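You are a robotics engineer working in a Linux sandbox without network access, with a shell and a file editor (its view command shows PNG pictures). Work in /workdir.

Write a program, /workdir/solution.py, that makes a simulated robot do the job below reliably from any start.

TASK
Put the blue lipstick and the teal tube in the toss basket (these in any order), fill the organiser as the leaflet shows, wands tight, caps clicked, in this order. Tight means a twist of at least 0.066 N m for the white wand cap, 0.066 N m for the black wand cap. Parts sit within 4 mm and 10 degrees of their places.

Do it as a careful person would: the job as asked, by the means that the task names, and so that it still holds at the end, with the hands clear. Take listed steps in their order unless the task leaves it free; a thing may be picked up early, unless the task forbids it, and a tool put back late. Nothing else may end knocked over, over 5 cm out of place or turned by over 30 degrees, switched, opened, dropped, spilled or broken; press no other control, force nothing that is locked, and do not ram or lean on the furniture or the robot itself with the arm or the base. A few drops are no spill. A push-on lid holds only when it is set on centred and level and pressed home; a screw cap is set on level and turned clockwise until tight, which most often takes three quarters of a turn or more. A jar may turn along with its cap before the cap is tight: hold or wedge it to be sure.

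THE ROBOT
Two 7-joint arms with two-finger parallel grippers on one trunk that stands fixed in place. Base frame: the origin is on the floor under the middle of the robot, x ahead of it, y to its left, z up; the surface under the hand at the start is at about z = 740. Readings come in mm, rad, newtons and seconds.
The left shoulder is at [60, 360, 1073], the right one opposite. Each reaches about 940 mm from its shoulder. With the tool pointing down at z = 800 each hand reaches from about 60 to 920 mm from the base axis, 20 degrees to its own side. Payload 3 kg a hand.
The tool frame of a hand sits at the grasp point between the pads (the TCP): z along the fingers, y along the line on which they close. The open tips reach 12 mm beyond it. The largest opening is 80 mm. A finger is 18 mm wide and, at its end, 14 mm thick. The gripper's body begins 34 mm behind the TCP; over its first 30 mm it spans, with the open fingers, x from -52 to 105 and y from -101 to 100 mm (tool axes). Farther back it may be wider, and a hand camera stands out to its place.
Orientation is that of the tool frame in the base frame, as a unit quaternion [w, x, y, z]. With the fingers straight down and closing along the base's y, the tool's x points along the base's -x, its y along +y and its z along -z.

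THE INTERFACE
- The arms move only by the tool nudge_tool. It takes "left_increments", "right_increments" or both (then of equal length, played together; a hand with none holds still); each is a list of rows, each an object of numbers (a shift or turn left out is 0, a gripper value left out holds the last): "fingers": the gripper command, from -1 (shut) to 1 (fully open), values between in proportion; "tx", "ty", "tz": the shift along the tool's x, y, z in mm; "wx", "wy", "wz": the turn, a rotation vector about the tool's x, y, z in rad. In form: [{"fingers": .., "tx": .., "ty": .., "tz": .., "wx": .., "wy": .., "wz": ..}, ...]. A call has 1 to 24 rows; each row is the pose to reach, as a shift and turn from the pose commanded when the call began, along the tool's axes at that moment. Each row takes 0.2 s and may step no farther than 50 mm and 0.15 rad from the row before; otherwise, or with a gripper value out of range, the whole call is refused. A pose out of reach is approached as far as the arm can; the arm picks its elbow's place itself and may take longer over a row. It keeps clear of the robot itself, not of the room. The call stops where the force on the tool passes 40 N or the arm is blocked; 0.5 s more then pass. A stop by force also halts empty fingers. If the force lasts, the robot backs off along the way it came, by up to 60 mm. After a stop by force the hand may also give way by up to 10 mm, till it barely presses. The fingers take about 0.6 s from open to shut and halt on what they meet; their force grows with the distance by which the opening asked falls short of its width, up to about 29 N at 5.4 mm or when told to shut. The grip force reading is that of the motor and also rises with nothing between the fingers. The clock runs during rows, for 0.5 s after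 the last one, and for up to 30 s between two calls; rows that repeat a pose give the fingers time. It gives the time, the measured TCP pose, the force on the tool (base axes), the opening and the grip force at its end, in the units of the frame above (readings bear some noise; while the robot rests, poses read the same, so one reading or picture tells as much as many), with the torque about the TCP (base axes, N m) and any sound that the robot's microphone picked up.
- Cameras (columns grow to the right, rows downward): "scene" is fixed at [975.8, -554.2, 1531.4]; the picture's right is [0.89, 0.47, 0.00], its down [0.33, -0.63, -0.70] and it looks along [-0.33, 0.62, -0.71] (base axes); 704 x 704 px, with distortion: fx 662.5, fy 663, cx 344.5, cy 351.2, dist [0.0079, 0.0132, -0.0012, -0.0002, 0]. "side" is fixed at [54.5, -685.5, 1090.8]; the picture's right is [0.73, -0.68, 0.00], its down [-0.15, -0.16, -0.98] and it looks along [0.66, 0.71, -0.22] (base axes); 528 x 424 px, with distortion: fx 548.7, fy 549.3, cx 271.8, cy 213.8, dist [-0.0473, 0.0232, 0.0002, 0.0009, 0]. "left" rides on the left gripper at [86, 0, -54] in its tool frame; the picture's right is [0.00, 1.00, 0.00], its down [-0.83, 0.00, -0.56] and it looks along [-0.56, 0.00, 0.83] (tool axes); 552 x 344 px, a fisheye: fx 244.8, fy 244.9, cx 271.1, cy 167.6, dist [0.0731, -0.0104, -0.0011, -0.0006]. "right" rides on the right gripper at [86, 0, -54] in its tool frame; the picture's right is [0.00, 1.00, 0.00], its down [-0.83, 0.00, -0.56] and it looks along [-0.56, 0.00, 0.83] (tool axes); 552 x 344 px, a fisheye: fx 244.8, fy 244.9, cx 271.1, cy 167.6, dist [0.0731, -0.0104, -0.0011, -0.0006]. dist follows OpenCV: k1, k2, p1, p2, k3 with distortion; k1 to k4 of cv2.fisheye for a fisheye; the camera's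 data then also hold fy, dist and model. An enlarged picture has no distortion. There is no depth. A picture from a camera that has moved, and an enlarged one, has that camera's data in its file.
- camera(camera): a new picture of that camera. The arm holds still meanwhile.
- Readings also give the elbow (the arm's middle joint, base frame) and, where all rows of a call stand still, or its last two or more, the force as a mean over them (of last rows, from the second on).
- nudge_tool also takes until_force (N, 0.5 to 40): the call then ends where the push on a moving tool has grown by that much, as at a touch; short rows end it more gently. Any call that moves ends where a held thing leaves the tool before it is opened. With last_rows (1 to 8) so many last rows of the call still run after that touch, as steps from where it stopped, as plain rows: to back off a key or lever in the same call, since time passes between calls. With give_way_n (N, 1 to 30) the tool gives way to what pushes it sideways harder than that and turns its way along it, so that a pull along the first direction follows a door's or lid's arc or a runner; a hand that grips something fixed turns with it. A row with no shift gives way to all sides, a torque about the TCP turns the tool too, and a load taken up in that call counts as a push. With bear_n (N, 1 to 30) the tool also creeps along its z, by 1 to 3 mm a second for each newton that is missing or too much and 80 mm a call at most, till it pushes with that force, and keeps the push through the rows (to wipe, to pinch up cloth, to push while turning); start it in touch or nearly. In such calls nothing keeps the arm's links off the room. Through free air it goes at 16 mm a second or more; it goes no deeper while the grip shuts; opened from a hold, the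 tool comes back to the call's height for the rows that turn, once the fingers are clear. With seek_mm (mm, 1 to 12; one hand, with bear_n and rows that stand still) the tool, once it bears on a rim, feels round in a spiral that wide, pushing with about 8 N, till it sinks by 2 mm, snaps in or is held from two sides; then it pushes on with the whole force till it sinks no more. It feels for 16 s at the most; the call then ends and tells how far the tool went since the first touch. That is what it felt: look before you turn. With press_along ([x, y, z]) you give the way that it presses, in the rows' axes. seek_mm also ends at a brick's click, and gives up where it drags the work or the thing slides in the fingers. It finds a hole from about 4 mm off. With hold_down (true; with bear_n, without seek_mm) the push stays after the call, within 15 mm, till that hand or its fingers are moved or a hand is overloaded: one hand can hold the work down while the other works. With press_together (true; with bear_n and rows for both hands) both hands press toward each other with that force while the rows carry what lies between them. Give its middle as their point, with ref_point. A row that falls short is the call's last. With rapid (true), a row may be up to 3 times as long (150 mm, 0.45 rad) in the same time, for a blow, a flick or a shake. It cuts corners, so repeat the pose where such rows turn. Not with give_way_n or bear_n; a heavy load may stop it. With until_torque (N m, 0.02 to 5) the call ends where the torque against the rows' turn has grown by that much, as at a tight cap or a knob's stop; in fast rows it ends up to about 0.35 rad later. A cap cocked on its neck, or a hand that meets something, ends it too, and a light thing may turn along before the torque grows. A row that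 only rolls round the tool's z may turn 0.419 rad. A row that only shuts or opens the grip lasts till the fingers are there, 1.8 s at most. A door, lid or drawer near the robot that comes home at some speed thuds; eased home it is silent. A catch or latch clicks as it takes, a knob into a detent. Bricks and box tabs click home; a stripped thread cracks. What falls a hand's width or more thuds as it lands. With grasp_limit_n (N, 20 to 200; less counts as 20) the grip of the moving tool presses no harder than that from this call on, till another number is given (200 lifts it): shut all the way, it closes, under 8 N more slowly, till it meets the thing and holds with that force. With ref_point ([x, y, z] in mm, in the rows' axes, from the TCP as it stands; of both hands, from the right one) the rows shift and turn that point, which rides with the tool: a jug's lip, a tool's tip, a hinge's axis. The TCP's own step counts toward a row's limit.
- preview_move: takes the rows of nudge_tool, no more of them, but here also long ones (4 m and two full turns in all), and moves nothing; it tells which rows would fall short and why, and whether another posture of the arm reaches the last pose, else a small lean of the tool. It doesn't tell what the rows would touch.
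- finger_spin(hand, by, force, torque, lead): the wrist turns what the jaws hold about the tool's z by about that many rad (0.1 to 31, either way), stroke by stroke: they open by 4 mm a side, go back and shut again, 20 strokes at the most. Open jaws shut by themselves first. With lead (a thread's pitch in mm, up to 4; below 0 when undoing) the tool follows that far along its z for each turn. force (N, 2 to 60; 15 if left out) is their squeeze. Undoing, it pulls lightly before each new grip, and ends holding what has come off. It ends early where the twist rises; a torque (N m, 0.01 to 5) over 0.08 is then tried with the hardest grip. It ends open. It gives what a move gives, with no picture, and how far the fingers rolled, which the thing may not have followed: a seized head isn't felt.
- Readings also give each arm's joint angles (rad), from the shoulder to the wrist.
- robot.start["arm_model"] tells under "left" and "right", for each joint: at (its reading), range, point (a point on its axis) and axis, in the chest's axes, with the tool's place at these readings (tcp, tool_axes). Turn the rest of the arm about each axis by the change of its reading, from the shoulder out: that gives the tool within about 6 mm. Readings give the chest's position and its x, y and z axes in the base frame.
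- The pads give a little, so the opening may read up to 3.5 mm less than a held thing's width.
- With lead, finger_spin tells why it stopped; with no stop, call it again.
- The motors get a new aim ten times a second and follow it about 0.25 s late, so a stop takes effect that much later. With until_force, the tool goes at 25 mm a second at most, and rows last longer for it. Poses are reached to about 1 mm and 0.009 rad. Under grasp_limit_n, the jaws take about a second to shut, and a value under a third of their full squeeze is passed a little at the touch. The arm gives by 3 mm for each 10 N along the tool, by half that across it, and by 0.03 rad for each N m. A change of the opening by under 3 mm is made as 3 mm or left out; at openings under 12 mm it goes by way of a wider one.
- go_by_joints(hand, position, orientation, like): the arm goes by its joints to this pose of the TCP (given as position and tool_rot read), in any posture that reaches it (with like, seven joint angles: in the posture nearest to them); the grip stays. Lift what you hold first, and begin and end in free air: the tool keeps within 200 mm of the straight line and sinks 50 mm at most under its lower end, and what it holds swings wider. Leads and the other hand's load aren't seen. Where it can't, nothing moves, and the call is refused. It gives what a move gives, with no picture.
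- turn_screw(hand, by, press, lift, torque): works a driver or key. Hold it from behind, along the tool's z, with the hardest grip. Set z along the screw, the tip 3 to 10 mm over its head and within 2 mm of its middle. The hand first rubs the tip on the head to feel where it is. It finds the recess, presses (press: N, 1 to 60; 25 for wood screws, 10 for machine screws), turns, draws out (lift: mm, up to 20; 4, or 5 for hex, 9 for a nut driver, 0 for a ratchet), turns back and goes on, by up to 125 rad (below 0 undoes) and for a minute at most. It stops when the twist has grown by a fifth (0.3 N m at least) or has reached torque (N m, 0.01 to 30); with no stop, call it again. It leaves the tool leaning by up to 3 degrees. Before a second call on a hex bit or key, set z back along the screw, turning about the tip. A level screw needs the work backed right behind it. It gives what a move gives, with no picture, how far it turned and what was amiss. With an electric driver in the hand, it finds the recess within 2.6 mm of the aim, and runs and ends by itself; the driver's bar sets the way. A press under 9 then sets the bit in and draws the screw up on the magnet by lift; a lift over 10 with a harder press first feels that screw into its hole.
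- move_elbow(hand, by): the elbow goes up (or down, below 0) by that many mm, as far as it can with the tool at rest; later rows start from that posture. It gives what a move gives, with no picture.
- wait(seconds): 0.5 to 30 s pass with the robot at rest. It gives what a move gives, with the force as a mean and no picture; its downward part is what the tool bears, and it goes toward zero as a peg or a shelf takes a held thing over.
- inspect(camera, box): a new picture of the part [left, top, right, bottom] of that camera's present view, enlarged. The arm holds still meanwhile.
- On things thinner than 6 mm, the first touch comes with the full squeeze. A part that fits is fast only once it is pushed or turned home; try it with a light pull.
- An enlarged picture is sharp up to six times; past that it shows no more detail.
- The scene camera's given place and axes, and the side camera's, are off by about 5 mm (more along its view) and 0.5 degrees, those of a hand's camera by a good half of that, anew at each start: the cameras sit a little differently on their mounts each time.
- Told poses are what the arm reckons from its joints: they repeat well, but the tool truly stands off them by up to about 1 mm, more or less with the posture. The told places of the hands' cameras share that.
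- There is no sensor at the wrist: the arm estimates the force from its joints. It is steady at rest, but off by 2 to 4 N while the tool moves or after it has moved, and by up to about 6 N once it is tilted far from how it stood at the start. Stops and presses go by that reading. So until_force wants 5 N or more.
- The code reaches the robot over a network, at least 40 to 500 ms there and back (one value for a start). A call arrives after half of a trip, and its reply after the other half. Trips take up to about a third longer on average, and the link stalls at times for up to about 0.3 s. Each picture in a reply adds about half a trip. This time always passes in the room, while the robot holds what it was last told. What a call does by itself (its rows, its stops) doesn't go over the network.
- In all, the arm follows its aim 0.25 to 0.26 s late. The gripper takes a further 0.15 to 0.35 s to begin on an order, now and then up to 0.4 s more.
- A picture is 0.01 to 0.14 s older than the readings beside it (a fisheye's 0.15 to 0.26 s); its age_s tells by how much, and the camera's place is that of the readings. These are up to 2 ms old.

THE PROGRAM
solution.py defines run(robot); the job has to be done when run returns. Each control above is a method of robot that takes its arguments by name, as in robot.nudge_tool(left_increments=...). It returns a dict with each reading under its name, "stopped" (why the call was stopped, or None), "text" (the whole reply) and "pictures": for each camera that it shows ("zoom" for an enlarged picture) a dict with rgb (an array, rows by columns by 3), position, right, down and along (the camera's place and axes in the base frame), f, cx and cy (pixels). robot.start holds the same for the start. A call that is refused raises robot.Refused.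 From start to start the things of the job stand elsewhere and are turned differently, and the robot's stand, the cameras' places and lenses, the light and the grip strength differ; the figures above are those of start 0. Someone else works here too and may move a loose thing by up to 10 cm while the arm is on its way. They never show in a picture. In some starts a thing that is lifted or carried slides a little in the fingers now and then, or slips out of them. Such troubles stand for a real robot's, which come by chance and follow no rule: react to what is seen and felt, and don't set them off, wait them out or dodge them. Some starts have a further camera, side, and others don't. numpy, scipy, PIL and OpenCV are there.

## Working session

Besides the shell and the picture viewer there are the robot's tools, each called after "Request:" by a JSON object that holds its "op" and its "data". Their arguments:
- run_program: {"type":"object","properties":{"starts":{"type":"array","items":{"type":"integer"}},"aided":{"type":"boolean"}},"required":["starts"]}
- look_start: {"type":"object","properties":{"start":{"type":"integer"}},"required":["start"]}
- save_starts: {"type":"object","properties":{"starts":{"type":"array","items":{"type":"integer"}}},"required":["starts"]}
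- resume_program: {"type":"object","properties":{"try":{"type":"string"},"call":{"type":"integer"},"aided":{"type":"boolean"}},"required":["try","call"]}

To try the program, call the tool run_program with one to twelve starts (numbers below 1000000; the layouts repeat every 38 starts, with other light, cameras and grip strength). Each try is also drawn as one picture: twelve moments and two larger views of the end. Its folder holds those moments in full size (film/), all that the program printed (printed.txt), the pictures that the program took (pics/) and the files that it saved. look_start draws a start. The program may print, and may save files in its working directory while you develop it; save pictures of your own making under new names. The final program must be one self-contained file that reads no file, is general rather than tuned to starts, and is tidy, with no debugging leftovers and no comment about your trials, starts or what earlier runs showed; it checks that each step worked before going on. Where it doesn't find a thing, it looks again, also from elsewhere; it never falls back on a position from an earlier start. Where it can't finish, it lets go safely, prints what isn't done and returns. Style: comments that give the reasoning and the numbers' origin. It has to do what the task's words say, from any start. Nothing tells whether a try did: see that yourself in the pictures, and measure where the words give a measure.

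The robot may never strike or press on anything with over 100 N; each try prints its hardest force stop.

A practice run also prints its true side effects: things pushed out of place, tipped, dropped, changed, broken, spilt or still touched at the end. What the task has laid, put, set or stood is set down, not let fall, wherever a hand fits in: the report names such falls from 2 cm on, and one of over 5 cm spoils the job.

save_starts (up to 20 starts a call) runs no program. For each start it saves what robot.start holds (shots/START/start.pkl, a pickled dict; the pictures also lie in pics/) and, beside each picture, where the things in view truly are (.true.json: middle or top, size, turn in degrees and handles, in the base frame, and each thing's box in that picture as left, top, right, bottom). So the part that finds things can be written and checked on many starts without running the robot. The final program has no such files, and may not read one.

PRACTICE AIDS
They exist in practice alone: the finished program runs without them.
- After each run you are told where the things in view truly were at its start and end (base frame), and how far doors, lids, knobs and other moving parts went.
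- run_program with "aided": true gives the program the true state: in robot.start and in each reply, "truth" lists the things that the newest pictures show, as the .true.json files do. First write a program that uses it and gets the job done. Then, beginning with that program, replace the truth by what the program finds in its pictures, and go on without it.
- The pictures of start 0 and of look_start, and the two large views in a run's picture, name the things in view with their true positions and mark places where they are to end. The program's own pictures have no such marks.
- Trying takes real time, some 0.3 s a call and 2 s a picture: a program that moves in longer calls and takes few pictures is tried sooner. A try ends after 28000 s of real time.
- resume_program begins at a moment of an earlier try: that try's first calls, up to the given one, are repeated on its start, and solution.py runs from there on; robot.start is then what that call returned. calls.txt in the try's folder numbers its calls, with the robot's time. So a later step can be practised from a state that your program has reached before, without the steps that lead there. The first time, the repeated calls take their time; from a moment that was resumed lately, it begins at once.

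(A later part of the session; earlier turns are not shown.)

```bash
cd /workdir && cat src/f_job.py src/z_dev.py build.py
```

```text
# ----------------------------------------------------------------------------- the job
ORDER = (*TOSS, *list(CELLS)[:4], *WANDS, *list(CELLS)[4:], *CAPS)
# Where the hands look from, as (x, y, yaw) at 260 over the table. Between them they see every
# part of the table from several sides, and past the hand's own fingers.
SURVEY = {'left': ((470, 130, 0), (700, 130, 0), (750, 330, -90), (750, 330, 90), (700, 440, 0), (470, 440, 0)),
          'right': ((470, -270, 0), (700, -270, 0), (750, -150, -90), (750, -150, 90), (700, -30, 0), (470, -30, 0))}
TOUCH = 6    # N: the lightest touch that stands out of the force reading's noise
HIGH = 125   # a foot this far over the table passes over the filled organiser (111)
PITCH = 2.0  # of the wands' thread
# Where a thing catches on a rim it is tried beside that place: along the camera's sight first,
# since a picture tells that direction least well.
PROBES = ((0, 0), (0.8, 0), (-0.8, 0), (0, 0.8), (0, -0.8), (1.6, 0), (-1.6, 0))


class Job:
    def __init__(self, robot):
        self.arms = [Arm(robot, hand) for hand in HANDS]
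        self.room = Room(self.arms)
        self.things = self.room.things
        self.done = []

    # ------------------------------------------------------------------------- moving
    @staticmethod
    def unhindered(reply):
        if reply['stopped']:
            raise Trouble(f"a move was stopped: {reply['stopped']}")

    def park(self, arm):
        if np.linalg.norm(arm.pose.position - arm.home.position) > 20:
            self.unhindered(arm.follow(self.room.way(arm, arm.home)))

    def travel(self, arm, pose):
        """One arm works at a time, while the other waits at its home."""
        for other in self.arms:
            if other is not arm:
                self.park(other)
        self.unhindered(arm.follow(self.room.way(arm, pose)))

    # ------------------------------------------------------------------------- finding
    def survey(self):
        views = []
        for arm in self.arms:
            arm.set_gap(80)
            taken = []
            for x, y, yaw in SURVEY[arm.hand]:
                self.travel(arm, Pose(np.array([x, y, TABLE + 260]), yaw, 0))
                taken.append(arm.look())
            arm.white = np.median([view.picture['rgb'][60:220:4, 100:450:4] for view in taken], (0, 1, 2))  # mostly table
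            views.append([View(view.picture, view.tool, arm.white, arm.mount) for view in taken])
        return views

    def calibrate(self, arm, organiser):
        """Two low pictures at opposite yaws, and two high ones from either side."""
        line = (organiser.foot - arm.shoulder) * (1, 1, 0)
        over = organiser.foot - unit(line) * max(10, np.linalg.norm(line) - 730)
        views = []
        for yaw, aside, height in ((-70, 0, 200), (0, -70, 260), (0, 70, 260), (70, 0, 200)):
            self.travel(arm, Pose(over + aside * np.cross(Z, unit(line)) + height * Z, bearing(line) + yaw, 0))
            views.append(arm.zoom(organiser.skin, 8))
        arm.mount, organiser = calibrate(views, organiser)
        return facing_front(views, organiser)

    def find_everything(self):
        surveys = self.survey()
        views, room = sum(surveys, []), self.room
        score, organiser = find_big(views, 'organiser', 'marble', 1)[0]
        for arm, taken in reversed(list(zip(self.arms, surveys))):
            organiser = self.calibrate(arm, organiser)
            for view in taken:
                view.remount(arm.mount)
        room.update(organiser)
        baskets = [fit_standing(nearest(views, body.foot), body, [], 9, yaw_known=True)
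                   for _, body in find_big(views, 'basket', 'grey', 3)]
        room.update(max(baskets, key=lambda fit: fit.quality).body)
        room.update(find_stand(views, organiser.foot).body)
        for name in WANDS:
            self.things[name], room.bases[name] = wand_in(self.things['stand'], name), 'stand'
        room.leaflet = find_leaflet(views)
        room.sheet = leaflet_points(*room.leaflet)
        self.find_loose(views)

    def find_loose(self, views):
        room = self.room
        names = [name for name in LOOSE if name not in room.bases]
        for name in names:
            self.things.pop(name, None)
        for name, (score, body) in find_standing(views, names, open_places(views, room.others(), room.leaflet)).items():
            if score > 0.15:
                room.update(fit_standing(nearest(views, body.foot), body, room.others(), 4).body)
        room.clutter, room.clear = find_clutter(views, room.others(), room.leaflet)

    def examine(self, view, name, reach, yaw_known=True):
        """Fits a standing thing in a close picture, and notes its place."""
        fit = fit_standing([view], self.things[name], self.room.others(name), reach, yaw_known)
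        if fit.quality < 0.35:
            raise Trouble(f'the {name} is not seen where it was')
        self.room.update(fit.body)
        return fit.body

    def examine_load(self, arm, view):
        """The pads fix a held thing across the jaws, but it can slide and swing between them.
        Unless the picture shows that it has, the place that the grip gave it counts as well."""
        load, others = arm.load(), self.room.others()
        frame, pivot = arm.axes[:, [0, 2, 1]], arm.pose.position
        still = fit_edges([view], load, others, Freedom(frame, pivot, (0.3, 0.3, 0.3, 0.3, 0.3, 0.5)), 0.5)
        slid = fit_edges([view], load, others, Freedom(frame, pivot, (4, 4, 0.3, 0.3, 0.3, 6)), 8, range(-12, 13, 3))
        fit = slid if slid.quality > still.quality + 0.08 else still
        if fit.quality < 0.25:
            raise Trouble(f'the {load.name} is not seen in the hand')
        arm.hold(fit.body)

    # ------------------------------------------------------------------------- taking
    def grip(self, arm, name, pose, force):
        """Comes straight down on the thing by touch, and shuts the jaws on it."""
        body = self.things[name]
        self.unhindered(arm.go(pose.at_height(arm.pose.position[2] - 2)))
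        self.unhindered(arm.go(pose, step=5, until_force=TOUCH + 2))
        arm.set_gap(0, grasp_limit_n=force)
        arm.settle()
        # The pads give a little, and the tube is as wide as it was taken.
        if abs(arm.gap - body.kind.width) > (2.5 if name != 'teal tube' else 16) or arm.gap < 3:
            raise Trouble(f'the jaws shut to {arm.gap:.0f} mm on the {name}')
        off = body.foot - arm.pose.position
        arm.held = in_hand(name, -off[2], arm.pose.tilt, off @ turn(Z, arm.pose.yaw)[:, 0])
        del self.things[name]
        self.room.bases.pop(name, None)

    def take(self, name):
        """Picks the thing up, and returns the arm and the goal that its grip was chosen for."""
        if name not in self.things:
            raise Trouble(f'the {name} was not found')
        body = self.things[name]
        _, arm, pose = self.room.lookout(body, sorted(self.arms, key=lambda a: np.linalg.norm(a.shoulder - body.foot)))
        if not arm:
            raise Trouble(f'the {name} is out of reach')
        self.travel(arm, pose)
        body = self.examine(arm.zoom(body.skin, 30), name, 8, yaw_known=False)
        goal, (_, arm, pose) = self.room.route(name)
        arm.set_gap(opening(body, pose))
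        self.travel(arm, pose.at_height(body.foot[2] + body.height + 25))
        seen = self.examine(arm.zoom(body.skin, 15), name, 4)
        pose = Pose(pose.position + seen.foot - body.foot, pose.yaw + wrap(seen.yaw - body.yaw), pose.tilt)
        self.grip(arm, name, pose, 200 if name in CAPS or name in WANDS else 20)
        self.unhindered(arm.slide((55 if name in WANDS else 20) * Z, 10))  # gently off the table, or out of the stand
        return arm, goal

    # ------------------------------------------------------------------------- putting
    def aim(self, arm, goal, height, reach):
        """Brings the held thing's foot to that height on its way to the goal, and looks at both."""
        name = arm.held.name
        pose = self.room.best_place(arm, arm.held, goal).pose
        if not pose:
            raise Trouble(f'the {name} is held so that the hand has no room to put it')
        rise = height - goal.foot[2]
        back = pose.axes[:, 2] / pose.axes[2, 2] if rise > 40 and pose.tilt > 0 and height >= TABLE + HIGH else Z
        self.travel(arm, pose.shifted(rise * back))
        framed = [arm.load().skin] + [self.things[goal.base].skin if goal.base else goal.foot[None]]
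        view = arm.zoom(np.vstack(framed), 10 + 2 * reach)
        self.examine_load(arm, view)
        if not goal.base:
            return goal
        others, self.things[name] = None, arm.load()  # it hides part of what lies behind it
        try:
            self.examine(view, goal.base, reach)
        finally:
            del self.things[name]
        return self.room.goal(name)

    def lower(self, arm, goal, offset):
        """Steers the held thing's foot down the goal's line, in short steps while it enters, and
        stops at a touch. Returns how far above the goal that was."""
        target = goal.foot + turn(Z, arm.pose.yaw) @ (*offset, 0)
        for _ in range(30):
            left = target - arm.load().foot
            entering = goal.base not in (None, 'basket') and arm.load().foot[2] > goal.entry - 18
            if arm.slide(np.r_[left[:2], -2.5 if entering else left[2] - 6], 3, until_force=TOUCH)['stopped'] or not entering:
                break
        return arm.load().foot[2] - goal.foot[2]

    def put(self, arm, goal):
        name = arm.held.name
        goal = self.aim(arm, goal, TABLE + HIGH, 8)
        if goal.base not in (None, 'basket'):
            goal = self.aim(arm, goal, goal.entry + 9, 3)
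        pose = self.room.best_place(arm, arm.held, goal).pose
        if not pose:
            raise Trouble(f'the hand has no room to put the {name}')
        self.travel(arm, pose.shifted((goal.entry + 9 - goal.foot[2]) * Z))
        for offset in PROBES:
            above = self.lower(arm, goal, offset)
            if above < (6 if name in CAPS else 2.5):  # a cap meets its catch before it is home
                break
            self.unhindered(arm.slide(4 * Z, 4))
        else:
            raise Trouble(f'the {name} stays {above:.0f} mm above its place')
        if name in CAPS:
            self.click(arm)
        self.release(arm, goal)

    @staticmethod
    def click(arm):
        """The catch takes under 24 N; 40 N would stop the arm."""
        arm.clicked = False
        for force in (22, 30):
            arm.slide(-14 * Z, 1.5, until_force=force)
            if arm.clicked:
                return
        raise Trouble(f'the {arm.held.name} did not click')

    def release(self, arm, goal):
        """Lets go, draws the fingers straight up, and checks in a picture that the thing stands."""
        load, width = arm.load(), arm.gap + 1
        self.things[load.name], arm.held = Body(load.name, (*load.foot[:2], goal.foot[2]), turn(Z, load.yaw)), None
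        if goal.base:
            self.room.bases[load.name] = goal.base
        arm.set_gap(width + RELEASE)
        self.unhindered(arm.slide((goal.foot[2] + load.height + 28 - arm.pose.position[2]) * Z, 10))
        self.examine(arm.zoom(load.skin, 15), load.name, 3)

    # ------------------------------------------------------------------------- screwing
    def stroke(self, arm, cap, sweep):
        """Turns the held cap clockwise by up to `sweep`, and tells whether it came tight."""
        start, rest, signs = arm.pose, arm.moment, 0

        def pose_at(angle):
            return holding(arm.held, cap.foot - (0.7 + PITCH * angle / 360) * Z, start.yaw - angle)

        while signs < 2 and (signs or start.yaw - arm.pose.yaw < sweep - 2):
            angle = start.yaw - arm.pose.yaw
            end = angle + 4 if signs else min(sweep, angle + 18)
            reply = arm.follow([pose_at(a) for a in np.linspace(angle, end, 7)[1:]], until_torque=0.2)
            signs = signs + 1 if reply['stopped'] or arm.moment - rest > 0.25 else 0
        if signs:
            angle = start.yaw - arm.pose.yaw
            self.unhindered(arm.follow([pose_at(a) for a in np.linspace(angle, angle - 18, 7)[1:]]))
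        return signs > 0

    def tighten(self, name):
        turned = 0
        while turned < 1100:
            (_, arm, pose), sweep = self.room.best_stroke(self.things[name])
            if not arm:
                raise Trouble(f'no hand has the room to turn the {name}')
            cap = self.things[name]
            arm.set_gap(cap.kind.width + 8)
            self.travel(arm, pose.at_height(cap.foot[2] + cap.height + 25))
            seen = self.examine(arm.zoom(cap.skin, 15), name, 3)
            self.grip(arm, name, Pose(pose.position + seen.foot - cap.foot, pose.yaw + wrap(seen.yaw - cap.yaw), pose.tilt), 200)
            yaw = arm.pose.yaw
            tight = self.stroke(arm, seen, sweep)
            turned += yaw - arm.pose.yaw
            self.release(arm, Goal(WANDS[name], seen.foot - PITCH * (yaw - arm.pose.yaw) / 360 * Z, None, None))
            if tight:
                return
        raise Trouble(f'the {name} turns without coming tight')

    # ------------------------------------------------------------------------- the whole
    def bring(self, name):
        for _ in range(3):
            if self.room.bases.get(name) == self.room.goal(name).base:
                if name in WANDS:
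                    self.tighten(name)
                return
            self.put(*self.take(name))
        raise Trouble(f'the {name} does not get to its place')

    def work(self):
        self.find_everything()
        for name in ORDER:
            self.bring(name)
            self.done.append(name)
        for arm in self.arms:
            self.park(arm)


def run(robot):
    Job(robot).work()


# ============================================================ development tail (not in the final program)
import pickle,time,traceback,os
np.set_printoptions(precision=1,suppress=True,linewidth=200)
def log(*a): print(*a,file=open('log.txt','a'))
TN={'gold cap':'gold lipstick cap','black cap':'black lipstick cap','red cap':'red lipstick cap','gold lipstick':'gold satin lipstick','black lipstick':'black satin lipstick','red lipstick':'red satin lipstick','green lipstick':'green satin lipstick','organiser':'marble organiser','basket':'toss basket'}
class Spy:
    def __init__(s,r): s.r=r; s.start=r.start; s.Refused=r.Refused; s.n=0; s.T={t['name']:t for t in r.start.get('truth',[])}; s.clock=0; s.hook=None
    def __getattr__(s,k):
        def call(**a):
            if s.hook: s.hook()
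            r=getattr(s.r,k)(**a); s.n+=1; s.clock=r.get('clock',s.clock)
            ex=[l for l in r['text'].split('\n') if l.startswith(('heard','stopped')) or 'short' in l]
            if k=='nudge_tool':
                h='left' if 'left_increments' in a else 'right'; rows=a[h+'_increments']; o={x:y for x,y in a.items() if 'incr' not in x}
                log('      #%d %s %d rows'%(s.n,h[0],len(rows)),o or '','f=%.2f'%rows[0]['fingers'] if 'fingers' in rows[0] else '',r[h+'_position'],'F',r[h+'_ft_force'],'M',r[h+'_moment'][2],'gap',r[h+'_finger_gap'],[e[:110] for e in ex] or '')
            elif ex: log('      #%d'%s.n,k,ex)
            for t in r.get('truth',[]):
                o=s.T.get(t['name']); c=lambda t:np.array(t.get('centre') or t['top'])
                if o and (np.linalg.norm(c(o)-c(t))>3 or abs(o.get('tilt',0)-t.get('tilt',0))>3) and not any(a.held and TN.get(a.held.name,a.held.name)==t['name'] for a in s.job.arms):
                    log('   !! #%d moved'%s.n,t['name'],c(o),'->',c(t),'tilt',t.get('tilt'),'yaw',t['yaw'])
                s.T[t['name']]=t
            return r
        return call
    def vs(s,b):
        t=s.T.get(TN.get(b.name,b.name))
        if not t: return ''
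        c=np.array(t.get('centre') or t['top']); m=b.point(b.height/2*Z) if 'centre' in t else b.foot
        return 'err %s dyaw %.0f ttilt %s'%(m-c,wrap(b.yaw-t['yaw'],b.kind.period or 1e-9),t.get('tilt'))
_run=run
def run(robot):
    spy=Spy(robot); kept=[]
    def keep(tag,view,bodies,others):
        p=dict(view.picture); p['rgb']=cv2.imencode('.jpg',p['rgb'],[1,97])[1]
        kept.append(dict(tag=tag,n=spy.n,pic=p,tool=view.tool,white=view.white,eye=view.eye,axes=view.axes,bodies=[(b.name,b.foot,b.axes) for b in bodies],others=[(b.name,b.foot,b.axes) for b in others],T=dict(spy.T)))
    def wrap_(cls,name,before=None,after=None):
        f=getattr(cls,name); static=isinstance(cls.__dict__[name],staticmethod)
        def g(*a,**k):
            if before: before(*a,**k)
            r=f(*a,**k)
            if after: after(r,*a,**k)
            return r
        setattr(cls,name,staticmethod(g) if static else g)
    G=globals(); fe=G['fit_edges']; last=[]
    def fit_edges_(views,body,others,*a,**k):
        f=fe(views,body,others,*a,**k); last.append((body,f)); return f
    G['fit_edges']=fit_edges_
    def tried(name):
        f=getattr(Job,name)
        def g(job,*a,**k):
            last.clear(); view=[x for x in a if isinstance(x,View)][0]
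            try: return f(job,*a,**k)
            finally:
                for b,x in last: log('    #%d'%spy.n,name,b.name,'q %.2f'%x.quality,'shift',x.body.foot-b.foot,'lean %.1f'%x.body.lean,spy.vs(x.body))
                if last: keep(name,view,[last[0][0]]+[x.body for b,x in last],job.room.others())
        setattr(Job,name,g)
    tried('examine'); tried('examine_load')
    P=lambda p:'%s %s yaw %.0f tilt %.0f cost %.1f'%(p.arm.hand,p.pose.position,p.pose.yaw,p.pose.tilt,p.cost) if p.arm else 'none'
    wrap_(Job,'__init__',lambda j,r:setattr(spy,'job',j))
    wrap_(Job,'bring',lambda j,n:log('== #%d t=%.0f'%(spy.n,spy.clock),n))
    wrap_(Room,'route',after=lambda r,*a:log('  route to',r[0].base,P(r[1])))
    wrap_(Room,'best_stroke',after=lambda r,*a:log('  stroke',P(r[0]),r[1]))
    wrap_(Job,'lower',after=lambda r,j,arm,goal,off:log('  lower',off,'above %.1f'%r,'tip off',(arm.load().foot-goal.foot)[:2],'yaw %.0f tilt %.0f'%arm.pose[1:],spy.vs(arm.load())))
    wrap_(Job,'calibrate',after=lambda r,j,arm,o:log('  mount',arm.hand,arm.mount,spy.vs(r)))
    wrap_(Job,'find_loose',after=lambda r,j,v:log('  found',j.room.leaflet[0],'missing',[n for n in LOOSE if n not in j.things],[(n,spy.vs(b)) for n,b in j.things.items() if spy.vs(b) and np.abs(eval(spy.vs(b).split(']')[0][5:].strip().replace('  ',' ').replace('  ',' ').replace('  ',' ').replace(' ',',')+',')).max()>4]))
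    wrap_(Trouble,'__init__',lambda t,m:log('  TROUBLE #%d'%spy.n,m)) if '__init__' in Trouble.__dict__ else setattr(Trouble,'__init__',lambda t,m:log('  TROUBLE #%d'%spy.n,m))
    t0=time.time()
    try: _run(spy)
    except Exception as e: log(traceback.format_exc()); print('EXC',repr(e)[:200])
    j=spy.job; print('done %d/15'%len(j.done),'calls',spy.n,'real %.0f cpu %.0f'%(time.time()-t0,time.process_time())); log('END done',len(j.done),spy.n,spy.clock)
    log('FINAL',[(n,t.get('centre'),t['yaw'],t.get('tilt')) for n,t in spy.T.items()])
    pickle.dump(kept,open('kept.pkl','wb'))
import glob,sys
src=''.join(open(f).read() for f in sorted(glob.glob('/workdir/src/[a-y]_*.py')))
open('/workdir/sol.py','w').write(src)
if len(sys.argv)>1:
    open('/workdir/solution.py','w').write(src+(open('/workdir/src/'+sys.argv[1]).read() if sys.argv[1]!='final' else ''))
```

```bash
cd /workdir && cat src/b_see.py src/c_find.py
```

```text
# ----------------------------------------------------------------------------- pictures
# Colours as (lightness, red - green, blue - green), in natural logs of the ratio to the white
# table, which cancels the light and the camera's cast. The values are medians of the things.
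COLOURS = {'red': (-1.0, 0.72, 0.06), 'pink': (-0.5, 0.46, 0.18), 'purple': (-0.7, 0.23, 0.33),
           'blue': (-1.0, -0.13, 0.48), 'teal': (-0.6, -0.47, 0.08), 'green': (-1.2, -0.21, -0.19),
           'gold': (-0.3, 0.10, -0.46), 'wood': (-0.62, 0.18, -0.31), 'orange': (-0.65, 0.45, -0.23),
           'brown': (-0.8, 0.21, -0.08), 'marble': (-0.15, 0.19, -0.03), 'bullet': (-0.9, 0.68, 0.06),
           'black': (-1.45, 0, 0), 'grey': (-0.8, 0, 0.02), 'silver': (-0.3, 0.03, -0.03),
           'white': (-0.3, 0.02, -0.03), 'table': (0, 0, 0)}
PALE = ('white', 'silver')  # these can't be told from the table


class View:
    """A picture of a hand camera. `tool` is the hand's (position, axes, gap) at that moment,
    `white` the table's colour in this camera, `mount` the correction of the camera's place."""

    def __init__(self, picture, tool, white, mount):
        self.picture, self.tool, self.white = picture, tool, white
        self.rgb = picture['rgb'].astype(np.float32) / white.astype(np.float32)
        self.remount(mount)
        self.usable = self._usable()
        logs = np.log(cv2.GaussianBlur(self.rgb, (0, 0), 0.7) * 150 + 10)
        self.red, self.blue = logs[..., 0] - logs[..., 1], logs[..., 2] - logs[..., 1]
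        # Exposure and shadows change, so lightness is counted from the table in this picture.
        light = logs.mean(2)
        neutral = (np.hypot(self.red, self.blue) < 0.1) & (self.usable > 0)
        self.light = light - (np.percentile(light[neutral], 65) if neutral.mean() > 0.15 else math.log(140))
        self.maps = {}

    def remount(self, mount):
        """`mount`: a shift (mm) and a turn (mrad) of the camera, in its own axes."""
        told = np.array([self.picture[key] for key in ('right', 'down', 'along')])
        self.eye = self.picture['position'] + mount[:3] @ told
        self.axes = Rotation.from_rotvec(mount[3:] / 1000).as_matrix() @ told

    def project(self, points):
        p, c = self.picture, (np.asarray(points, float) - self.eye) @ self.axes.T
        if p.get('model') == 'fisheye':
            radius = np.hypot(c[..., 0], c[..., 1]) + 1e-9
            angle = np.minimum(np.arctan2(radius, c[..., 2]), 1.5)
            scale = angle * np.polyval([*p['dist'][::-1], 1], angle * angle) / radius
        else:
            scale = 1 / np.maximum(c[..., 2], 1e-3)
        return c[..., :2] * scale[..., None] * (p['f'], p.get('fy', p['f'])) + (p['cx'], p['cy'])

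    def _usable(self):
        """1 where the picture shows the room: not the hand itself, nor the lens's dark rim."""
        rows, columns = self.rgb.shape[:2]
        mask = np.ones((rows, columns), np.uint8)
        position, axes, gap = self.tool
        lattice = np.array(list(itertools.product((0, 0.5, 1), repeat=3)))
        for low, high in hand_boxes(gap)[:7]:
            pixels = self.project(position + (low - 0.7 + lattice * (high - low + 1.4)) @ axes.T)
            cv2.fillConvexPoly(mask, cv2.convexHull(np.clip(pixels, -9999, 9999).astype(np.int32)), 0)
        if self.picture.get('model') == 'fisheye':
            v, u = np.ogrid[:rows, :columns]
            mask[np.hypot(u - self.picture['cx'], v - self.picture['cy']) > 1.08 * self.picture['f']] = 0
        return mask.astype(np.float32)

    @staticmethod
    def read(image, pixels):
        """The image at these pixels, zero outside it."""
        flat = np.asarray(pixels, np.float32).reshape(-1, 2)
        padded = np.resize(flat, (-(-len(flat) // 512), 512, 2))  # remap wants a small rectangle
        values = cv2.remap(image, padded, None, cv2.INTER_LINEAR).reshape(-1, *image.shape[2:])
        return values[:len(flat)].reshape(pixels.shape[:-1] + image.shape[2:])

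    def sample(self, image, points):
        return self.read(image, self.project(points))

    def shows(self, points):
        return self.sample(self.usable, points) > 0.99

    def colour(self, name):
        """How well each pixel matches a colour, 0 to 1. Shade, gloss and blur change lightness
        and saturation much more than hue, so the tolerance is narrow only across the hue."""
        if name not in self.maps:
            light, red, blue = COLOURS[name]
            strength, dl = math.hypot(red, blue), self.light - light
            if strength > 0.1:
                along = np.maximum((self.red * red + self.blue * blue) / strength, 0.01)
                across = (self.red * blue - self.blue * red) / strength
                spread = 0.02 + along * (0.3 if name == 'bullet' else 0.09)
                miss = (np.log(along / strength) / 0.42) ** 2 + (across / spread) ** 2 + (dl / 0.35) ** 2
            else:
                dl = {'black': np.maximum(dl, 0), 'table': np.minimum(dl, 0)}.get(name, dl)
                spread = 0.05 if name in ('table', 'grey') else 0.1
                miss = ((self.red - red) ** 2 + (self.blue - blue) ** 2) / spread ** 2 + (dl / 0.33) ** 2
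            self.maps[name] = np.exp(-miss / 2).astype(np.float32)
        return self.maps[name]

    def gold(self):
        """Yellowness, in which the organiser's frames stand out from both marble and holes."""
        if 'yellowness' not in self.maps:
            self.maps['yellowness'] = np.maximum(-self.blue, 0)
        return self.maps['yellowness']

    def profiles(self, points, tangents, reach, gold):
        """Edge strength (0 to 1) along the normal of each model edge, out to `reach` mm.
        Returns it with the pixels, the normals and the scale in pixels a mm."""
        pixels = self.project(points)
        along = unit(self.project(points + 0.1 * tangents) - pixels)
        normals = along[:, ::-1] * (1, -1)
        scale = self.picture['f'] / np.median(np.linalg.norm(points - self.eye, axis=1))
        half, span = int(reach * scale) + 2, max(2, round(2 * scale)) if gold else 1
        line = pixels[:, None] + np.arange(-half - span, half + span + 1)[:, None] * normals[:, None]
        if 'smooth' not in self.maps:
            self.maps['smooth'] = cv2.GaussianBlur(self.rgb, (0, 0), 0.8)
        image = self.gold() if gold else self.maps['smooth']
        values = sum(self.read(image, line + aside * along[:, None]) for aside in (-1.5, 0, 1.5)) / 3
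        before, after = values[:, :-2 * span], values[:, 2 * span:]
        if gold:  # the middle of a line 2 mm wide
            values = cv2.GaussianBlur(values, (0, 1), 0.6 * scale)
            strength = np.maximum(values[:, span:-span] - (before + after) / 2, 0) / 0.08
        else:  # a step, with a change of colour counting double since shadows have none
            grey = (after - before).mean(2)
            tint = ((after - before - grey[..., None]) ** 2).sum(2)
            strength = np.sqrt(grey ** 2 + 2 * tint) / (cv2.blur((before + after).mean(2) / 2, (9, 1)) + 0.3) / 0.06
        return strength / (1 + strength) * (self.read(self.usable, line[:, span:-span]) > 0.99), pixels, normals, scale


# ----------------------------------------------------------------------------- fitting edges
Fit = namedtuple('Fit', 'body quality matches')
# How a fit may move a body. It searches the plane of the first two columns of `frame` and turns
# about the third; `slack` is the expected error of its 3 shifts (mm) and 3 turns (degrees).
Freedom = namedtuple('Freedom', 'frame pivot slack')


def visible_edges(view, body, others):
    points, tangents = body.edges(view.eye)
    keep = view.shows(points)
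    for other in others:
        keep &= ~other.hides(points, view.eye)
    return points[keep], tangents[keep]


def edge_rates(view, points, pixels, normals, freedom):
    """How many pixels each edge moves along its normal for a mm, or a degree, of each freedom."""
    moves = [np.broadcast_to(axis, points.shape) for axis in freedom.frame.T]
    moves += [np.cross(axis, points - freedom.pivot) * math.pi / 180 for axis in freedom.frame.T]
    return np.stack([((view.project(points + 0.1 * m) - pixels) * normals).sum(1) * 10 for m in moves], 1)


def search_edges(views, body, others, freedom, reach):
    """The shift within `reach` that lays the most model edges on edges of the pictures."""
    steps = np.linspace(-reach, reach, 2 * int(min(reach / 0.4, 20)) + 1)
    shifts = np.array(list(itertools.product(steps, steps)))
    total, count = np.zeros(len(shifts)), 0
    for view in views:
        points, tangents = visible_edges(view, body, others)
        if len(points) < 8:
            continue
        strength, pixels, normals, scale = view.profiles(points, tangents, 1.5 * reach + 1, body.name == 'organiser')
        strength = cv2.dilate(strength, np.ones((1, 2 * int(scale * (steps[1] - steps[0]) * 0.6) + 1)))
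        strength -= strength.mean(1, keepdims=True)  # an edge in a busy place proves little
        offsets = edge_rates(view, points, pixels, normals, freedom)[:, :2] @ shifts.T
        index = np.clip(np.rint(offsets).astype(int) + strength.shape[1] // 2, 0, strength.shape[1] - 1)
        total += np.take_along_axis(strength, index, 1).sum(0)
        count += len(points)
    return total.max() / (count + 10), body.moved(freedom.frame[:, :2] @ shifts[total.argmax()])


def refine_edges(views, body, others, freedom, windows=(1.2, 0.8, 0.5, 0.4)):
    """Robust least squares on the nearest edges, in ever narrower windows (mm)."""
    done, fit = np.zeros(6), Fit(body, 0.0, [])
    for window in windows:
        rates, misses, weights, matches = [], [], [], []
        for view in views:
            points, tangents = visible_edges(view, body, others)
            if len(points) < 8:
                continue
            strength, pixels, normals, scale = view.profiles(points, tangents, 2 * window, body.name == 'organiser')
            offsets = np.arange(1, strength.shape[1] - 1) - strength.shape[1] // 2
            before, at, after = strength[:, :-2], strength[:, 1:-1], strength[:, 2:]
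            peaks = at * (at >= before) * (at > after) * np.exp(-(offsets / max(window * scale, 1.2)) ** 2 / 2)
            pick = np.arange(len(peaks)), peaks.argmax(1)
            bend = np.minimum(before[pick] - 2 * at[pick] + after[pick], -1e-6)
            found = offsets[pick[1]] + np.clip((before[pick] - after[pick]) / bend / 2, -0.5, 0.5)
            rates.append(edge_rates(view, points, pixels, normals, freedom) / scale)
            misses.append(found / scale)
            weights.append(np.clip(peaks[pick] * 2.5 - 0.5, 0, 1))
            matches.append((view, body.local(points), pixels + found[:, None] * normals, normals / scale, weights[-1]))
        if not rates:
            break
        rates, misses, weights = map(np.concatenate, (rates, misses, weights))
        prior, step = np.diag(1 / np.square(freedom.slack)), np.zeros(6)
        for _ in range(4):
            w = weights / (1 + ((misses - rates @ step) / (window / 2)) ** 2) / 0.4 ** 2
            step = np.linalg.solve(rates.T @ (w[:, None] * rates) + prior, rates.T @ (w * misses) - prior @ done)
        done += step
        rotation = Rotation.from_rotvec(freedom.frame @ np.radians(step[3:])).as_matrix()
        body = body.moved(freedom.frame @ step[:3], rotation, freedom.pivot)
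        fit = Fit(body, weights.sum() / (len(weights) + 10), matches)
    return fit


def fit_edges(views, body, others, freedom, reach, turns=(0,)):
    """Search, then refine. `quality` is the share of the model's edges that were found."""
    others = [o for o in others if o.name != body.name and np.linalg.norm(o.foot - body.foot) < 200]
    starts = [body.moved(rotation=turn(freedom.frame[:, 2], t), pivot=freedom.pivot) for t in turns]
    found = sorted((search_edges(views, start, others, freedom, reach) for start in starts), key=lambda f: -f[0])
    return max((refine_edges(views, start, others, freedom) for _, start in found[:2]), key=lambda f: f.quality)


def fit_standing(views, body, others, reach, yaw_known=False):
    """For an upright thing at a known height."""
    period = body.kind.period
    turns = (0,) if not period else (-4, 0, 4) if yaw_known else np.arange(0, period, 9)
    slack = (20, 20, 0.001, 0.001, 0.001, 20 if period else 0.001)
    return fit_edges(views, body, others, Freedom(np.eye(3), body.foot, slack), reach, turns)


# ----------------------------------------------------------------------------- finding by colour
AREA = (330, 1030, -520, 700)  # the table as far as the hands reach: x from, to, y from, to
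# The leaflet is an A3 sheet leaning back at 60 degrees. Its reddish drawings of the organiser
# cover these rectangles: across from, to (rightward from its middle), up from, to.
DRAWINGS = ((-192, -110, 36, 68), (-90, 43, 30, 84), (58, 196, 34, 108), (-194, -105, 178, 212),
            (-88, -6, 176, 208), (14, 96, 176, 208), (114, 196, 176, 208))
LEAFLET_UP = np.array([0.5, 0, 0.866])


def likeness(views, name, feet, axis=Z):
    """For each of the feet, how much the pictures look as if that thing were there with its z
    along `axis`, 0 to 1: its colour bands must be where they belong, and stop at its outline."""
    kind = KINDS[name]
    first, last = kind.bands[0], kind.bands[-1]
    total, weight = np.zeros(len(feet)), np.zeros(len(feet))
    for view in views:
        sight = view.eye - (feet + 30 * axis)
        facing = unit(sight - np.outer(sight @ axis, axis))
        aside = np.cross(axis, facing)
        match, shown = 0, np.ones(len(feet), bool)
        for height, radius, colour in kind.bands:
            pixels = view.project(feet + height * axis + radius * facing)
            match += np.log(0.04 + view.read(view.colour(colour), pixels))
            shown &= view.read(view.usable, pixels) > 0.99
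        match = np.exp(match / len(kind.bands)) - 0.04
        beyond = [(first[2], (first[0] + 10) * axis + side * 15 * aside) for side in (-1, 1)]
        beyond += [(first[2], -8 * axis + 13 * facing), (last[2], (kind.parts[-1].z1 + 8) * axis - 13 * facing)]
        for colour, offset in beyond:
            if colour not in PALE:
                match *= 1 - 0.6 * view.sample(view.colour(colour), feet + offset)
        # A view counts for more when it is near and shows the thing from the side.
        worth = shown * (unit(sight) * facing).sum(1) * (300 / np.linalg.norm(sight, axis=1)) ** 2
        total += worth * match
        weight += worth
    return total / (weight + 0.2)


def looks_like(views, body):
    return likeness(views, body.name, body.foot[None], body.axes[:, 2])[0]


def blend(views, image_of, points):
    """The mean over the views that show each point, the near ones counting for more."""
    total = weight = 0
    for view in views:
        pixels = view.project(points)
        worth = view.read(view.usable, pixels) * (300 / np.linalg.norm(points - view.eye, axis=-1)) ** 3
        total, weight = total + worth * view.read(image_of(view), pixels), weight + worth
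    return total / (weight + 0.03)


def nearest(views, point, count=4):
    """The views that show the point from closest."""
    return sorted(views, key=lambda view: (not view.shows(point), np.linalg.norm(view.eye - point)))[:count]


def top_pattern(name, u, v):
    """Where a big thing's top has its colour, and the regions where it must not."""
    half = KINDS[name].parts[0].head
    out = np.maximum(abs(u) - half[0], abs(v) - half[1])
    around = (out > 5) & (out < 14)
    if name == 'organiser':
        cell = np.min([np.maximum(abs(u - x), abs(v - y)) for x, y in CELLS.values()], 0)
        return (out < -1) & (cell > 15), [cell < 11, around]
    return (out < -1) & (out > -12), [around]


def find_big(views, name, colour, count):
    """The `count` best places for the organiser, the basket or the stand, as (score, body),
    by matching its top in the plane at its height."""
    grid = table_grid(np.arange(AREA[0] - 100, AREA[1] + 100, 3.0), np.arange(AREA[2] - 100, AREA[3] + 100, 3.0),
                      KINDS[name].parts[0].z1)
    image = blend(views, lambda view: view.colour(colour), grid).astype(np.float32)
    offsets = table_grid(*[np.arange(-120, 121, 3.0)] * 2) * (1, 1, 0)
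    yaws, scores = np.arange(0, 180, 5), []
    for yaw in yaws:
        inside, outsides = top_pattern(name, *(offsets @ turn(Z, yaw)).transpose(2, 0, 1)[:2])
        pattern = inside / inside.sum() - sum(o / o.sum() for o in outsides) / len(outsides)
        scores.append(cv2.filter2D(image, -1, pattern.astype(np.float32), borderType=cv2.BORDER_CONSTANT))
    best, found = np.max(scores, 0), []
    for _ in range(count):
        at = np.unravel_index(best.argmax(), best.shape)
        yaw = yaws[np.argmax([score[at] for score in scores])]
        found.append((best[at], Body(name, (*grid[at][:2], TABLE), turn(Z, yaw))))
        best[np.linalg.norm(grid - grid[at], axis=-1) < 50] = -1
    return found


def facing_front(views, organiser):
    """The cells look the same from both sides; the gold word KEEP marks the front."""
    flipped = organiser.moved(rotation=turn(Z, 180), pivot=organiser.point((0, 3, 0)))
    word = np.array([(x, y, 30) for x in range(-18, 19) for y in range(-46, -37)], float)
    return max((organiser, flipped), key=lambda body: blend(views, View.gold, body.point(word)).mean())


def find_leaflet(views):
    """The leaflet as (middle of its foot, axes), by sweeping its plane through the pictures."""
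    across, up = np.arange(-AREA[3], -AREA[2], 6.0), np.arange(8, 225, 8.0)
    u, v = np.meshgrid(np.arange(-222, 223, 6.0), up, indexing='ij')
    pattern = sum((u > a) & (u < b) & (v > c) & (v < d) for a, b, c, d in DRAWINGS).astype(np.float32)
    reddish = {view: np.clip(view.red / 0.12, 0, 1) for view in views}

    def match(x, yaw):
        axes = turn(Z, yaw)
        points = (x, 0, TABLE) - across[:, None, None] * axes[:, 1] + up[:, None] * (axes @ LEAFLET_UP)
        image = blend(views, reddish.get, points).astype(np.float32)
        scores = cv2.matchTemplate(image, pattern, cv2.TM_CCOEFF_NORMED)[:, 0]
        return scores.max(), x, yaw, (x, 0, TABLE) - (across[scores.argmax()] + 222) * axes[:, 1]

    _, x, _, _ = max(match(x, 0) for x in range(700, 1080, 10))
    _, _, yaw, foot = max(match(x + dx, yaw) for dx in range(-15, 16, 3) for yaw in range(-4, 5))
    return foot, turn(Z, yaw)


def leaflet_points(foot, axes):
    """Its face and the sides of its easel, set proud by the sweep's error of 4 mm and 2 degrees."""
    face = [u * Y + v * LEAFLET_UP for u in range(-216, 217, 12) for v in range(0, 301, 12)]
    sides = [(0.5 * v, u, h) for u in (-216, 216) for v in range(0, 301, 30) for h in np.arange(0, 0.866 * v, 20)]
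    points = np.array(face + sides)
    return foot + (points - (4 + 0.03 * abs(points[:, 1:2])) * X) @ axes.T


def under_leaflet(leaflet, points, margin):
    local = (points - leaflet[0]) @ leaflet[1]
    return (local[..., 0] > -margin) & (abs(local[..., 1]) < 216 + margin)


def bare_share(views, points):
    """In what share of the views one sees bare table top through each point."""
    def bare(view):
        if 'bare' not in view.maps:
            view.maps['bare'] = cv2.erode((view.colour('table') > 0.25).astype(np.float32), np.ones((3, 3)))
        return view.maps['bare']
    return blend(views, bare, points)


def covered(views, grid, leaflet):
    """Where on the grid something hides the table: beyond its front edge, and not the leaflet."""
    bare = bare_share(views, grid + 8 * Z) > 0.55
    return ~bare & (np.cumsum(bare, 0) > 3) & ~under_leaflet(leaflet, grid, 5), bare


def find_clutter(views, known, leaflet):
    """What else stands about, as points on its hull, and the spots where the table is clear.
    Where the table is hidden something stands, no higher than where the pictures see past it."""
    grid = table_grid(np.arange(AREA[0], AREA[1] + 30, 10.0), np.arange(AREA[2], AREA[3] + 100, 10.0))
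    taken, bare = covered(views, grid, leaflet)
    taken &= ~under_leaflet(leaflet, grid, 25)
    for body in known:
        taken &= body.distance(grid + 15 * Z) > 25
    taken = cv2.morphologyEx(taken.astype(np.uint8), cv2.MORPH_OPEN, np.ones((2, 2))) > 0
    levels = np.arange(15, 280, 15.0)
    solid = np.zeros(taken.shape + levels.shape, bool)
    solid[taken] = np.cumsum(bare_share(views, grid[taken][:, None] + levels[:, None] * Z) > 0.4, 1) == 0
    core = np.all([np.roll(solid, s, axis) for axis, s in ((0, 1), (0, -1), (1, 1), (1, -1), (2, -1))], 0)
    clear = cv2.erode((bare & ~under_leaflet(leaflet, grid, 0)).astype(np.uint8), np.ones((9, 9)), borderValue=0) > 0
    return (grid[:, :, None] + levels[:, None] * Z)[solid & ~core], grid[clear]


def open_places(views, known, leaflet):
    """Where on the table a small thing could be: not bare, and not taken by a known thing."""
    feet = table_grid(np.arange(*AREA[:2], 3.0), np.arange(*AREA[2:], 3.0))
    feet = feet[covered(views, feet, leaflet)[0]]
    for body in known:
        feet = feet[body.distance(feet + 12 * Z) > 8]
    return feet


def find_standing(views, names, feet, wrong=()):
    """Gives each name its best place, as {name: (score, body)}. The surest goes first, and no
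    two share a place; `wrong` are bodies that a close look has refuted."""
    scores, found = {name: likeness(views, name, feet) for name in names}, {}
    for body in wrong:
        if body.name in scores:
            scores[body.name] *= np.linalg.norm(feet - body.foot, axis=1) > 25
    while scores and len(feet):
        name = max(scores, key=lambda n: scores[n].max())
        score = scores.pop(name)
        apart = np.linalg.norm(feet - feet[score.argmax()], axis=1)
        peak = np.maximum(score - 0.7 * score.max(), 0) * (apart < 12) + 1e-9 * (apart == 0)
        found[name] = score.max(), Body(name, peak @ feet / peak.sum())
        for other in scores.values():
            other *= apart > 18
    return found


def fit_stand(views, stand, others, reach):
    """Fits the stand by its own edges; the quality also counts the two wands in their holes."""
    wands = [wand_in(stand, name) for name in WANDS]
    fit = fit_standing(views, stand, others + wands, reach, yaw_known=True)
    caps = [fit_standing(views, wand_in(fit.body, name), [fit.body] + wands, 3, yaw_known=True) for name in WANDS]
    return fit._replace(quality=math.prod(f.quality for f in caps + [fit]) ** (1 / 3))


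def find_stand(views, near):
    """The fit of the wand stand. A black cap over wood marks one end, and the wood tells
    which way it runs from there. Other things have these colours too, so places close to the
    point `near` are tried first, and the edges decide."""
    def wood(points):
        return blend(views, lambda view: view.colour('wood'), points)

    feet = table_grid(np.arange(*AREA[:2], 3.0), np.arange(*AREA[2:], 3.0)).reshape(-1, 3)
    score = likeness(views, 'black wand cap', feet + 12 * Z) * wood(feet + 25 * Z)
    score /= 1 + (np.linalg.norm(feet - near, axis=1) / 300) ** 2
    inside = [(x, y, z) for x in (-33, -11, 11, 33) for y in (-12, 12) for z in (15, 45)]
    found = []
    for _ in range(3):
        end = feet[score.argmax()]
        score *= np.linalg.norm(feet - end, axis=1) > 50
        stands = [Body('stand', end + (x, y, 0) - turn(Z, yaw) @ (22.5 * X), turn(Z, yaw))
                  for yaw in range(0, 360, 6) for x in (-6, 0, 6) for y in (-6, 0, 6)]
        stand = stands[wood(np.array([s.point(inside) for s in stands])).mean(1).argmax()]
        found.append(fit_stand(nearest(views, end), stand, [], 9))
    return max(found, key=lambda f: f.quality)


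def wand_in(stand, name):
    return Body(name, stand.point(WAND_HOLES[name]), stand.axes)


def calibrate(views, organiser):
    """The mount of one camera from its pictures of the organiser, taken at different yaws: only
    the true mount lets all of them agree on where the organiser is. Returns (mount, organiser)."""
    matches = []
    for view in views:
        loose = Freedom(np.eye(3), organiser.point((0, 0, 30)), (20, 20, 10, 1, 1, 10))
        starts = [fit_edges([view], organiser.moved(lift * Z), [], loose, 16, (-4, 0, 4)) for lift in (-6, 0, 6)]
        fit = refine_edges([view], max(starts, key=lambda f: f.quality).body, [], loose)
        if fit.quality < 0.3:
            raise Trouble('the organiser is not clear in a calibration picture')
        matches += fit.matches

    def placed(x):
        return organiser.moved((x[6], x[7], 0), turn(Z, x[8]))

    def misses(x):
        result = [x[:3] / 6, x[3:6] / 10]  # the mounts are off by some mm and some mrad
        for view, points, pixels, normals, weights in matches:
            view.remount(x[:6])
            result.append(((view.project(placed(x).point(points)) - pixels) * normals).sum(1) * weights / 0.3)
        return np.concatenate(result)

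    solution = least_squares(misses, np.zeros(9), loss='soft_l1')
    if np.percentile(abs(solution.fun[6:]), 80) > 1.5:
        raise Trouble('the calibration pictures disagree about the organiser')
    return solution.x[:6], placed(solution.x)
```

```bash
cd /workdir && ls runs/016_start4 runs/016_start4/film; tail -75 runs/016_start4/log.txt | cut -c1-260
```

```text
runs/016_start4:
calls.txt
film
film.png
kept.pkl
log.txt
pics
printed.txt
solution.py

runs/016_start4/film:
00_0s.png
01_24s.png
02_49s.png
03_73s.png
04_100s.png
05_139s.png
06_189s.png
07_240s.png
08_298s.png
09_370s.png
10_458s.png
11_542s.png
    #285 examine_load white wand cap q 0.84 shift [-0.7  1.9 -0.4] lean 0.7 err [-0.3  1.1 -0.8] dyaw -1 ttilt 0
    #285 examine pink lip cream q 0.65 shift [0.2 0.  0. ] lean 0.0 err [-0.5  1.4 -0. ] dyaw 8 ttilt 0
      #286 r 7 rows   [698.2, 76.1, 905.7] F [-0.4, 0.8, -0.1] M 0.05 gap 18.4 
    #289 examine_load white wand cap q 0.83 shift [-0.1  0.2  0.4] lean 0.4 err [-0.3  1.1 -0.7] dyaw -0 ttilt 1
    #289 examine_load white wand cap q 0.83 shift [-0.1 -1.1 -0.2] lean 1.8 err [-0.3  1.4 -1.2] dyaw -0 ttilt 1
    #289 examine pink lip cream q 0.61 shift [-0.1 -0.9 -0. ] lean 0.0 err [-0.5  0.6 -0. ] dyaw 2 ttilt 0
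      #290 r 9 rows   [698.2, 77.0, 905.8] F [1.2, 1.7, -0.2] M -0.05 gap 18.4 
      #291 r 1 rows {'until_force': 6}  [699.3, 75.4, 902.9] F [-1.6, 1.1, 0.3] M 0.02 gap 18.1 
      #292 r 1 rows {'until_force': 6}  [698.3, 76.0, 901.2] F [0.2, 0.3, 0.4] M 0.01 gap 18.1 
      #293 r 1 rows {'until_force': 6}  [698.5, 75.5, 898.6] F [-0.9, 1.1, 1.4] M -0.02 gap 18.1 
      #294 r 1 rows {'until_force': 6}  [698.9, 76.8, 895.9] F [-0.1, 0.6, 1.5] M -0.01 gap 18.1 
      #295 r 1 rows {'until_force': 6}  [699.0, 75.3, 893.4] F [-1.1, 2.6, 0.9] M -0.04 gap 18.1 
      #296 r 1 rows {'until_force': 6}  [698.5, 76.6, 891.1] F [-1.9, 1.7, 1.7] M -0.1 gap 18.1 
      #297 r 1 rows {'until_force': 6}  [698.8, 75.6, 888.8] F [-1.8, 1.2, 1.3] M -0.08 gap 18.1 
      #298 r 1 rows {'until_force': 6}  [698.9, 75.6, 885.4] F [0.3, 0.8, 2.5] M -0.16 gap 18.1 
      #299 r 1 rows {'until_force': 6}  [698.5, 76.6, 883.3] F [-0.5, 0.1, 0.6] M -0.06 gap 18.1 
      #300 r 1 rows {'until_force': 6}  [698.6, 75.7, 881.2] F [0.1, 1.0, 1.8] M -0.02 gap 18.1 
      #301 r 1 rows {'until_force': 6}  [698.6, 75.6, 878.8] F [-1.3, 0.7, 1.9] M -0.05 gap 18.1 
      #302 r 1 rows {'until_force': 6}  [698.6, 76.7, 875.8] F [-0.1, 1.2, 0.6] M -0.15 gap 18.1 
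      #303 r 12 rows {'until_force': 6}  [698.8, 76.1, 845.4] F [-0.3, 1.3, 2.2] M -0.02 gap 18.4 ['stopped in row 12 (right hand): the force on the tool changed by as much as was asked; the commanded pose now ']
  lower (0, 0) above -0.7 tip off [0.1 0.1] yaw 100 tilt -1 err [-1.1  0.7 -0. ] dyaw -1 ttilt 1
      #304 r 3 rows  f=-0.39 [698.9, 75.4, 845.3] F [0.4, 0.6, 1.4] M -0.01 gap 24.3 
      #305 r 4 rows   [699.1, 75.4, 879.8] F [-0.5, 0.9, -0.7] M -0.14 gap 24.3 
    #308 examine white wand cap q 0.64 shift [ 1.2 -1.8 -0. ] lean 0.0 err [-0.2 -0.1  0.7] dyaw 0 ttilt 0
  stroke left [698.8  74.9 849.7] yaw -79 tilt -0 cost 3.8 90
      #309 l 3 rows  f=-0.32 [331.8, 500.8, 1029.5] F [1.4, 0.5, -0.8] M 0.04 gap 27.5 
      #310 r 24 rows   [331.0, -500.6, 1030.4] F [-1.6, 2.6, 0.4] M -0.02 gap 24.3 
      #311 l 21 rows   [698.9, 74.9, 876.8] F [1.8, 1.6, 0.2] M 0.06 gap 27.5 
    #314 examine white wand cap q 0.76 shift [ 0.3  1.1 -0. ] lean 0.0 err [0.1 1.  0.7] dyaw -0 ttilt 0
      #315 l 1 rows   [698.2, 75.9, 874.9] F [1.8, 1.3, 0.2] M -0.16 gap 27.5 
      #316 l 6 rows {'until_force': 8}  [699.4, 76.1, 849.9] F [2.1, 2.3, -1.3] M 0.07 gap 27.5 
      #317 l 3 rows {'grasp_limit_n': 200} f=-1.00 [699.4, 76.1, 850.0] F [2.2, 2.3, -1.0] M 0.07 gap 18.1 
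      #319 l 6 rows {'until_torque': 0.2}  [699.3, 76.0, 849.8] F [0.5, 1.4, 2.3] M -0.07 gap 18.1 
      #320 l 6 rows {'until_torque': 0.2}  [700.1, 77.1, 849.7] F [-0.3, 1.3, 3.8] M -0.02 gap 18.1 
      #321 l 6 rows {'until_torque': 0.2}  [698.9, 75.5, 849.6] F [1.4, 1.8, 3.6] M 0.02 gap 18.1 
      #322 l 6 rows {'until_torque': 0.2}  [699.2, 75.7, 849.4] F [0.7, 1.6, 6.4] M -0.09 gap 18.1 
      #323 l 6 rows {'until_torque': 0.2}  [699.2, 75.5, 849.3] F [1.5, 2.0, 6.1] M -0.09 gap 18.1 
      #324 l 3 rows  f=-0.40 [699.1, 75.6, 849.3] F [0.3, 1.2, -0.2] M -0.09 gap 24.3 
      #325 l 3 rows   [698.2, 75.6, 876.3] F [-0.2, 1.3, 1.0] M -0.12 gap 24.3 
    #328 examine white wand cap q 0.80 shift [ 0.2  0.4 -0. ] lean 0.0 err [ 1.2 -0.5  0.2] dyaw -0 ttilt 0
  stroke left [699.2  75.5 849.2] yaw 11 tilt -0 cost 2.6 180
      #329 l 3 rows  f=-0.32 [698.2, 75.6, 876.0] F [-0.1, 1.1, 1.3] M -0.12 gap 27.3 
      #330 l 24 rows   [699.3, 75.0, 901.5] F [-0.2, -1.0, 0.1] M -0.03 gap 27.3 
      #331 l 5 rows   [699.7, 76.1, 876.3] F [-0.1, 0.8, 0.1] M -0.04 gap 27.3 
    #333 examine white wand cap q 0.77 shift [-2.   0.1 -0. ] lean 0.0 err [-0.8 -0.3  0.2] dyaw 1 ttilt 0
      #334 l 1 rows   [696.8, 75.9, 874.1] F [-0.5, 0.5, 0.7] M 0.03 gap 27.3 
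      #335 l 5 rows {'until_force': 8}  [697.3, 75.6, 859.2] F [0.3, 0.7, 0.3] M -0.07 gap 27.3 ['stopped in row 5 (left hand): the force on the tool changed by as much as was asked; the commanded pose now li']
  TROUBLE #335 a move was stopped: stopped in row 5 (left hand): the force on the tool changed by as much as was asked; the commanded pose now lies on the row's line, as far along as the tool got
Traceback (most recent call last):
  File "solution.py", line 1400, in run
    try: _run(spy)
         ~~~~^^^^^
  File "solution.py", line 1331, in run
    Job(robot).work()
    ~~~~~~~~~~~~~~~^^
  File "solution.py", line 1324, in work
    self.bring(name)
    ~~~~~~~~~~^^^^^^
  File "solution.py", line 1372, in g
    r=f(*a,**k)
  File "solution.py", line 1316, in bring
    self.tighten(name)
    ~~~~~~~~~~~~^^^^^^
  File "solution.py", line 1302, in tighten
    self.grip(arm, name, Pose(pose.position + seen.foot - cap.foot, pose.yaw + wrap(seen.yaw - cap.yaw), pose.tilt), 200)
    ~~~~~~~~~^^^^^^^^^^^^^^^^^^^^^^^^^^^^^^^^^^^^^^^^^^^^^^^^^^^^^^^^^^^^^^^^^^^^^^^^^^^^^^^^^^^^^^^^^^^^^^^^^^^^^^^^^^^^
  File "solution.py", line 1171, in grip
    self.unhindered(arm.go(pose, step=5, until_force=TOUCH + 2))
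    ~~~~~~~~~~~~~~~^^^^^^^^^^^^^^^^^^^^^^^^^^^^^^^^^^^^^^^^^^^^^
  File "solution.py", line 1080, in unhindered
    raise Trouble(f"a move was stopped: {reply['stopped']}")
<run_path>.Trouble: a move was stopped: stopped in row 5 (left hand): the force on the tool changed by as much as was asked; the commanded pose now lies on the row's line, as far along as the tool got

END done 6 335 542.3
FINAL [('blue lipstick', [531.0, -256.0, 772.0], 44.0, 0), ('toss basket', None, -140.0, None), ('teal tube', [568.0, -226.0, 783.0], -60.0, 0), ('marble organiser', [668.0, 19.0, 755.0], -94.0, 0), ('gold satin lipstick', [606.0, 394.0, 774.0], 158.0, 0), ('b
```

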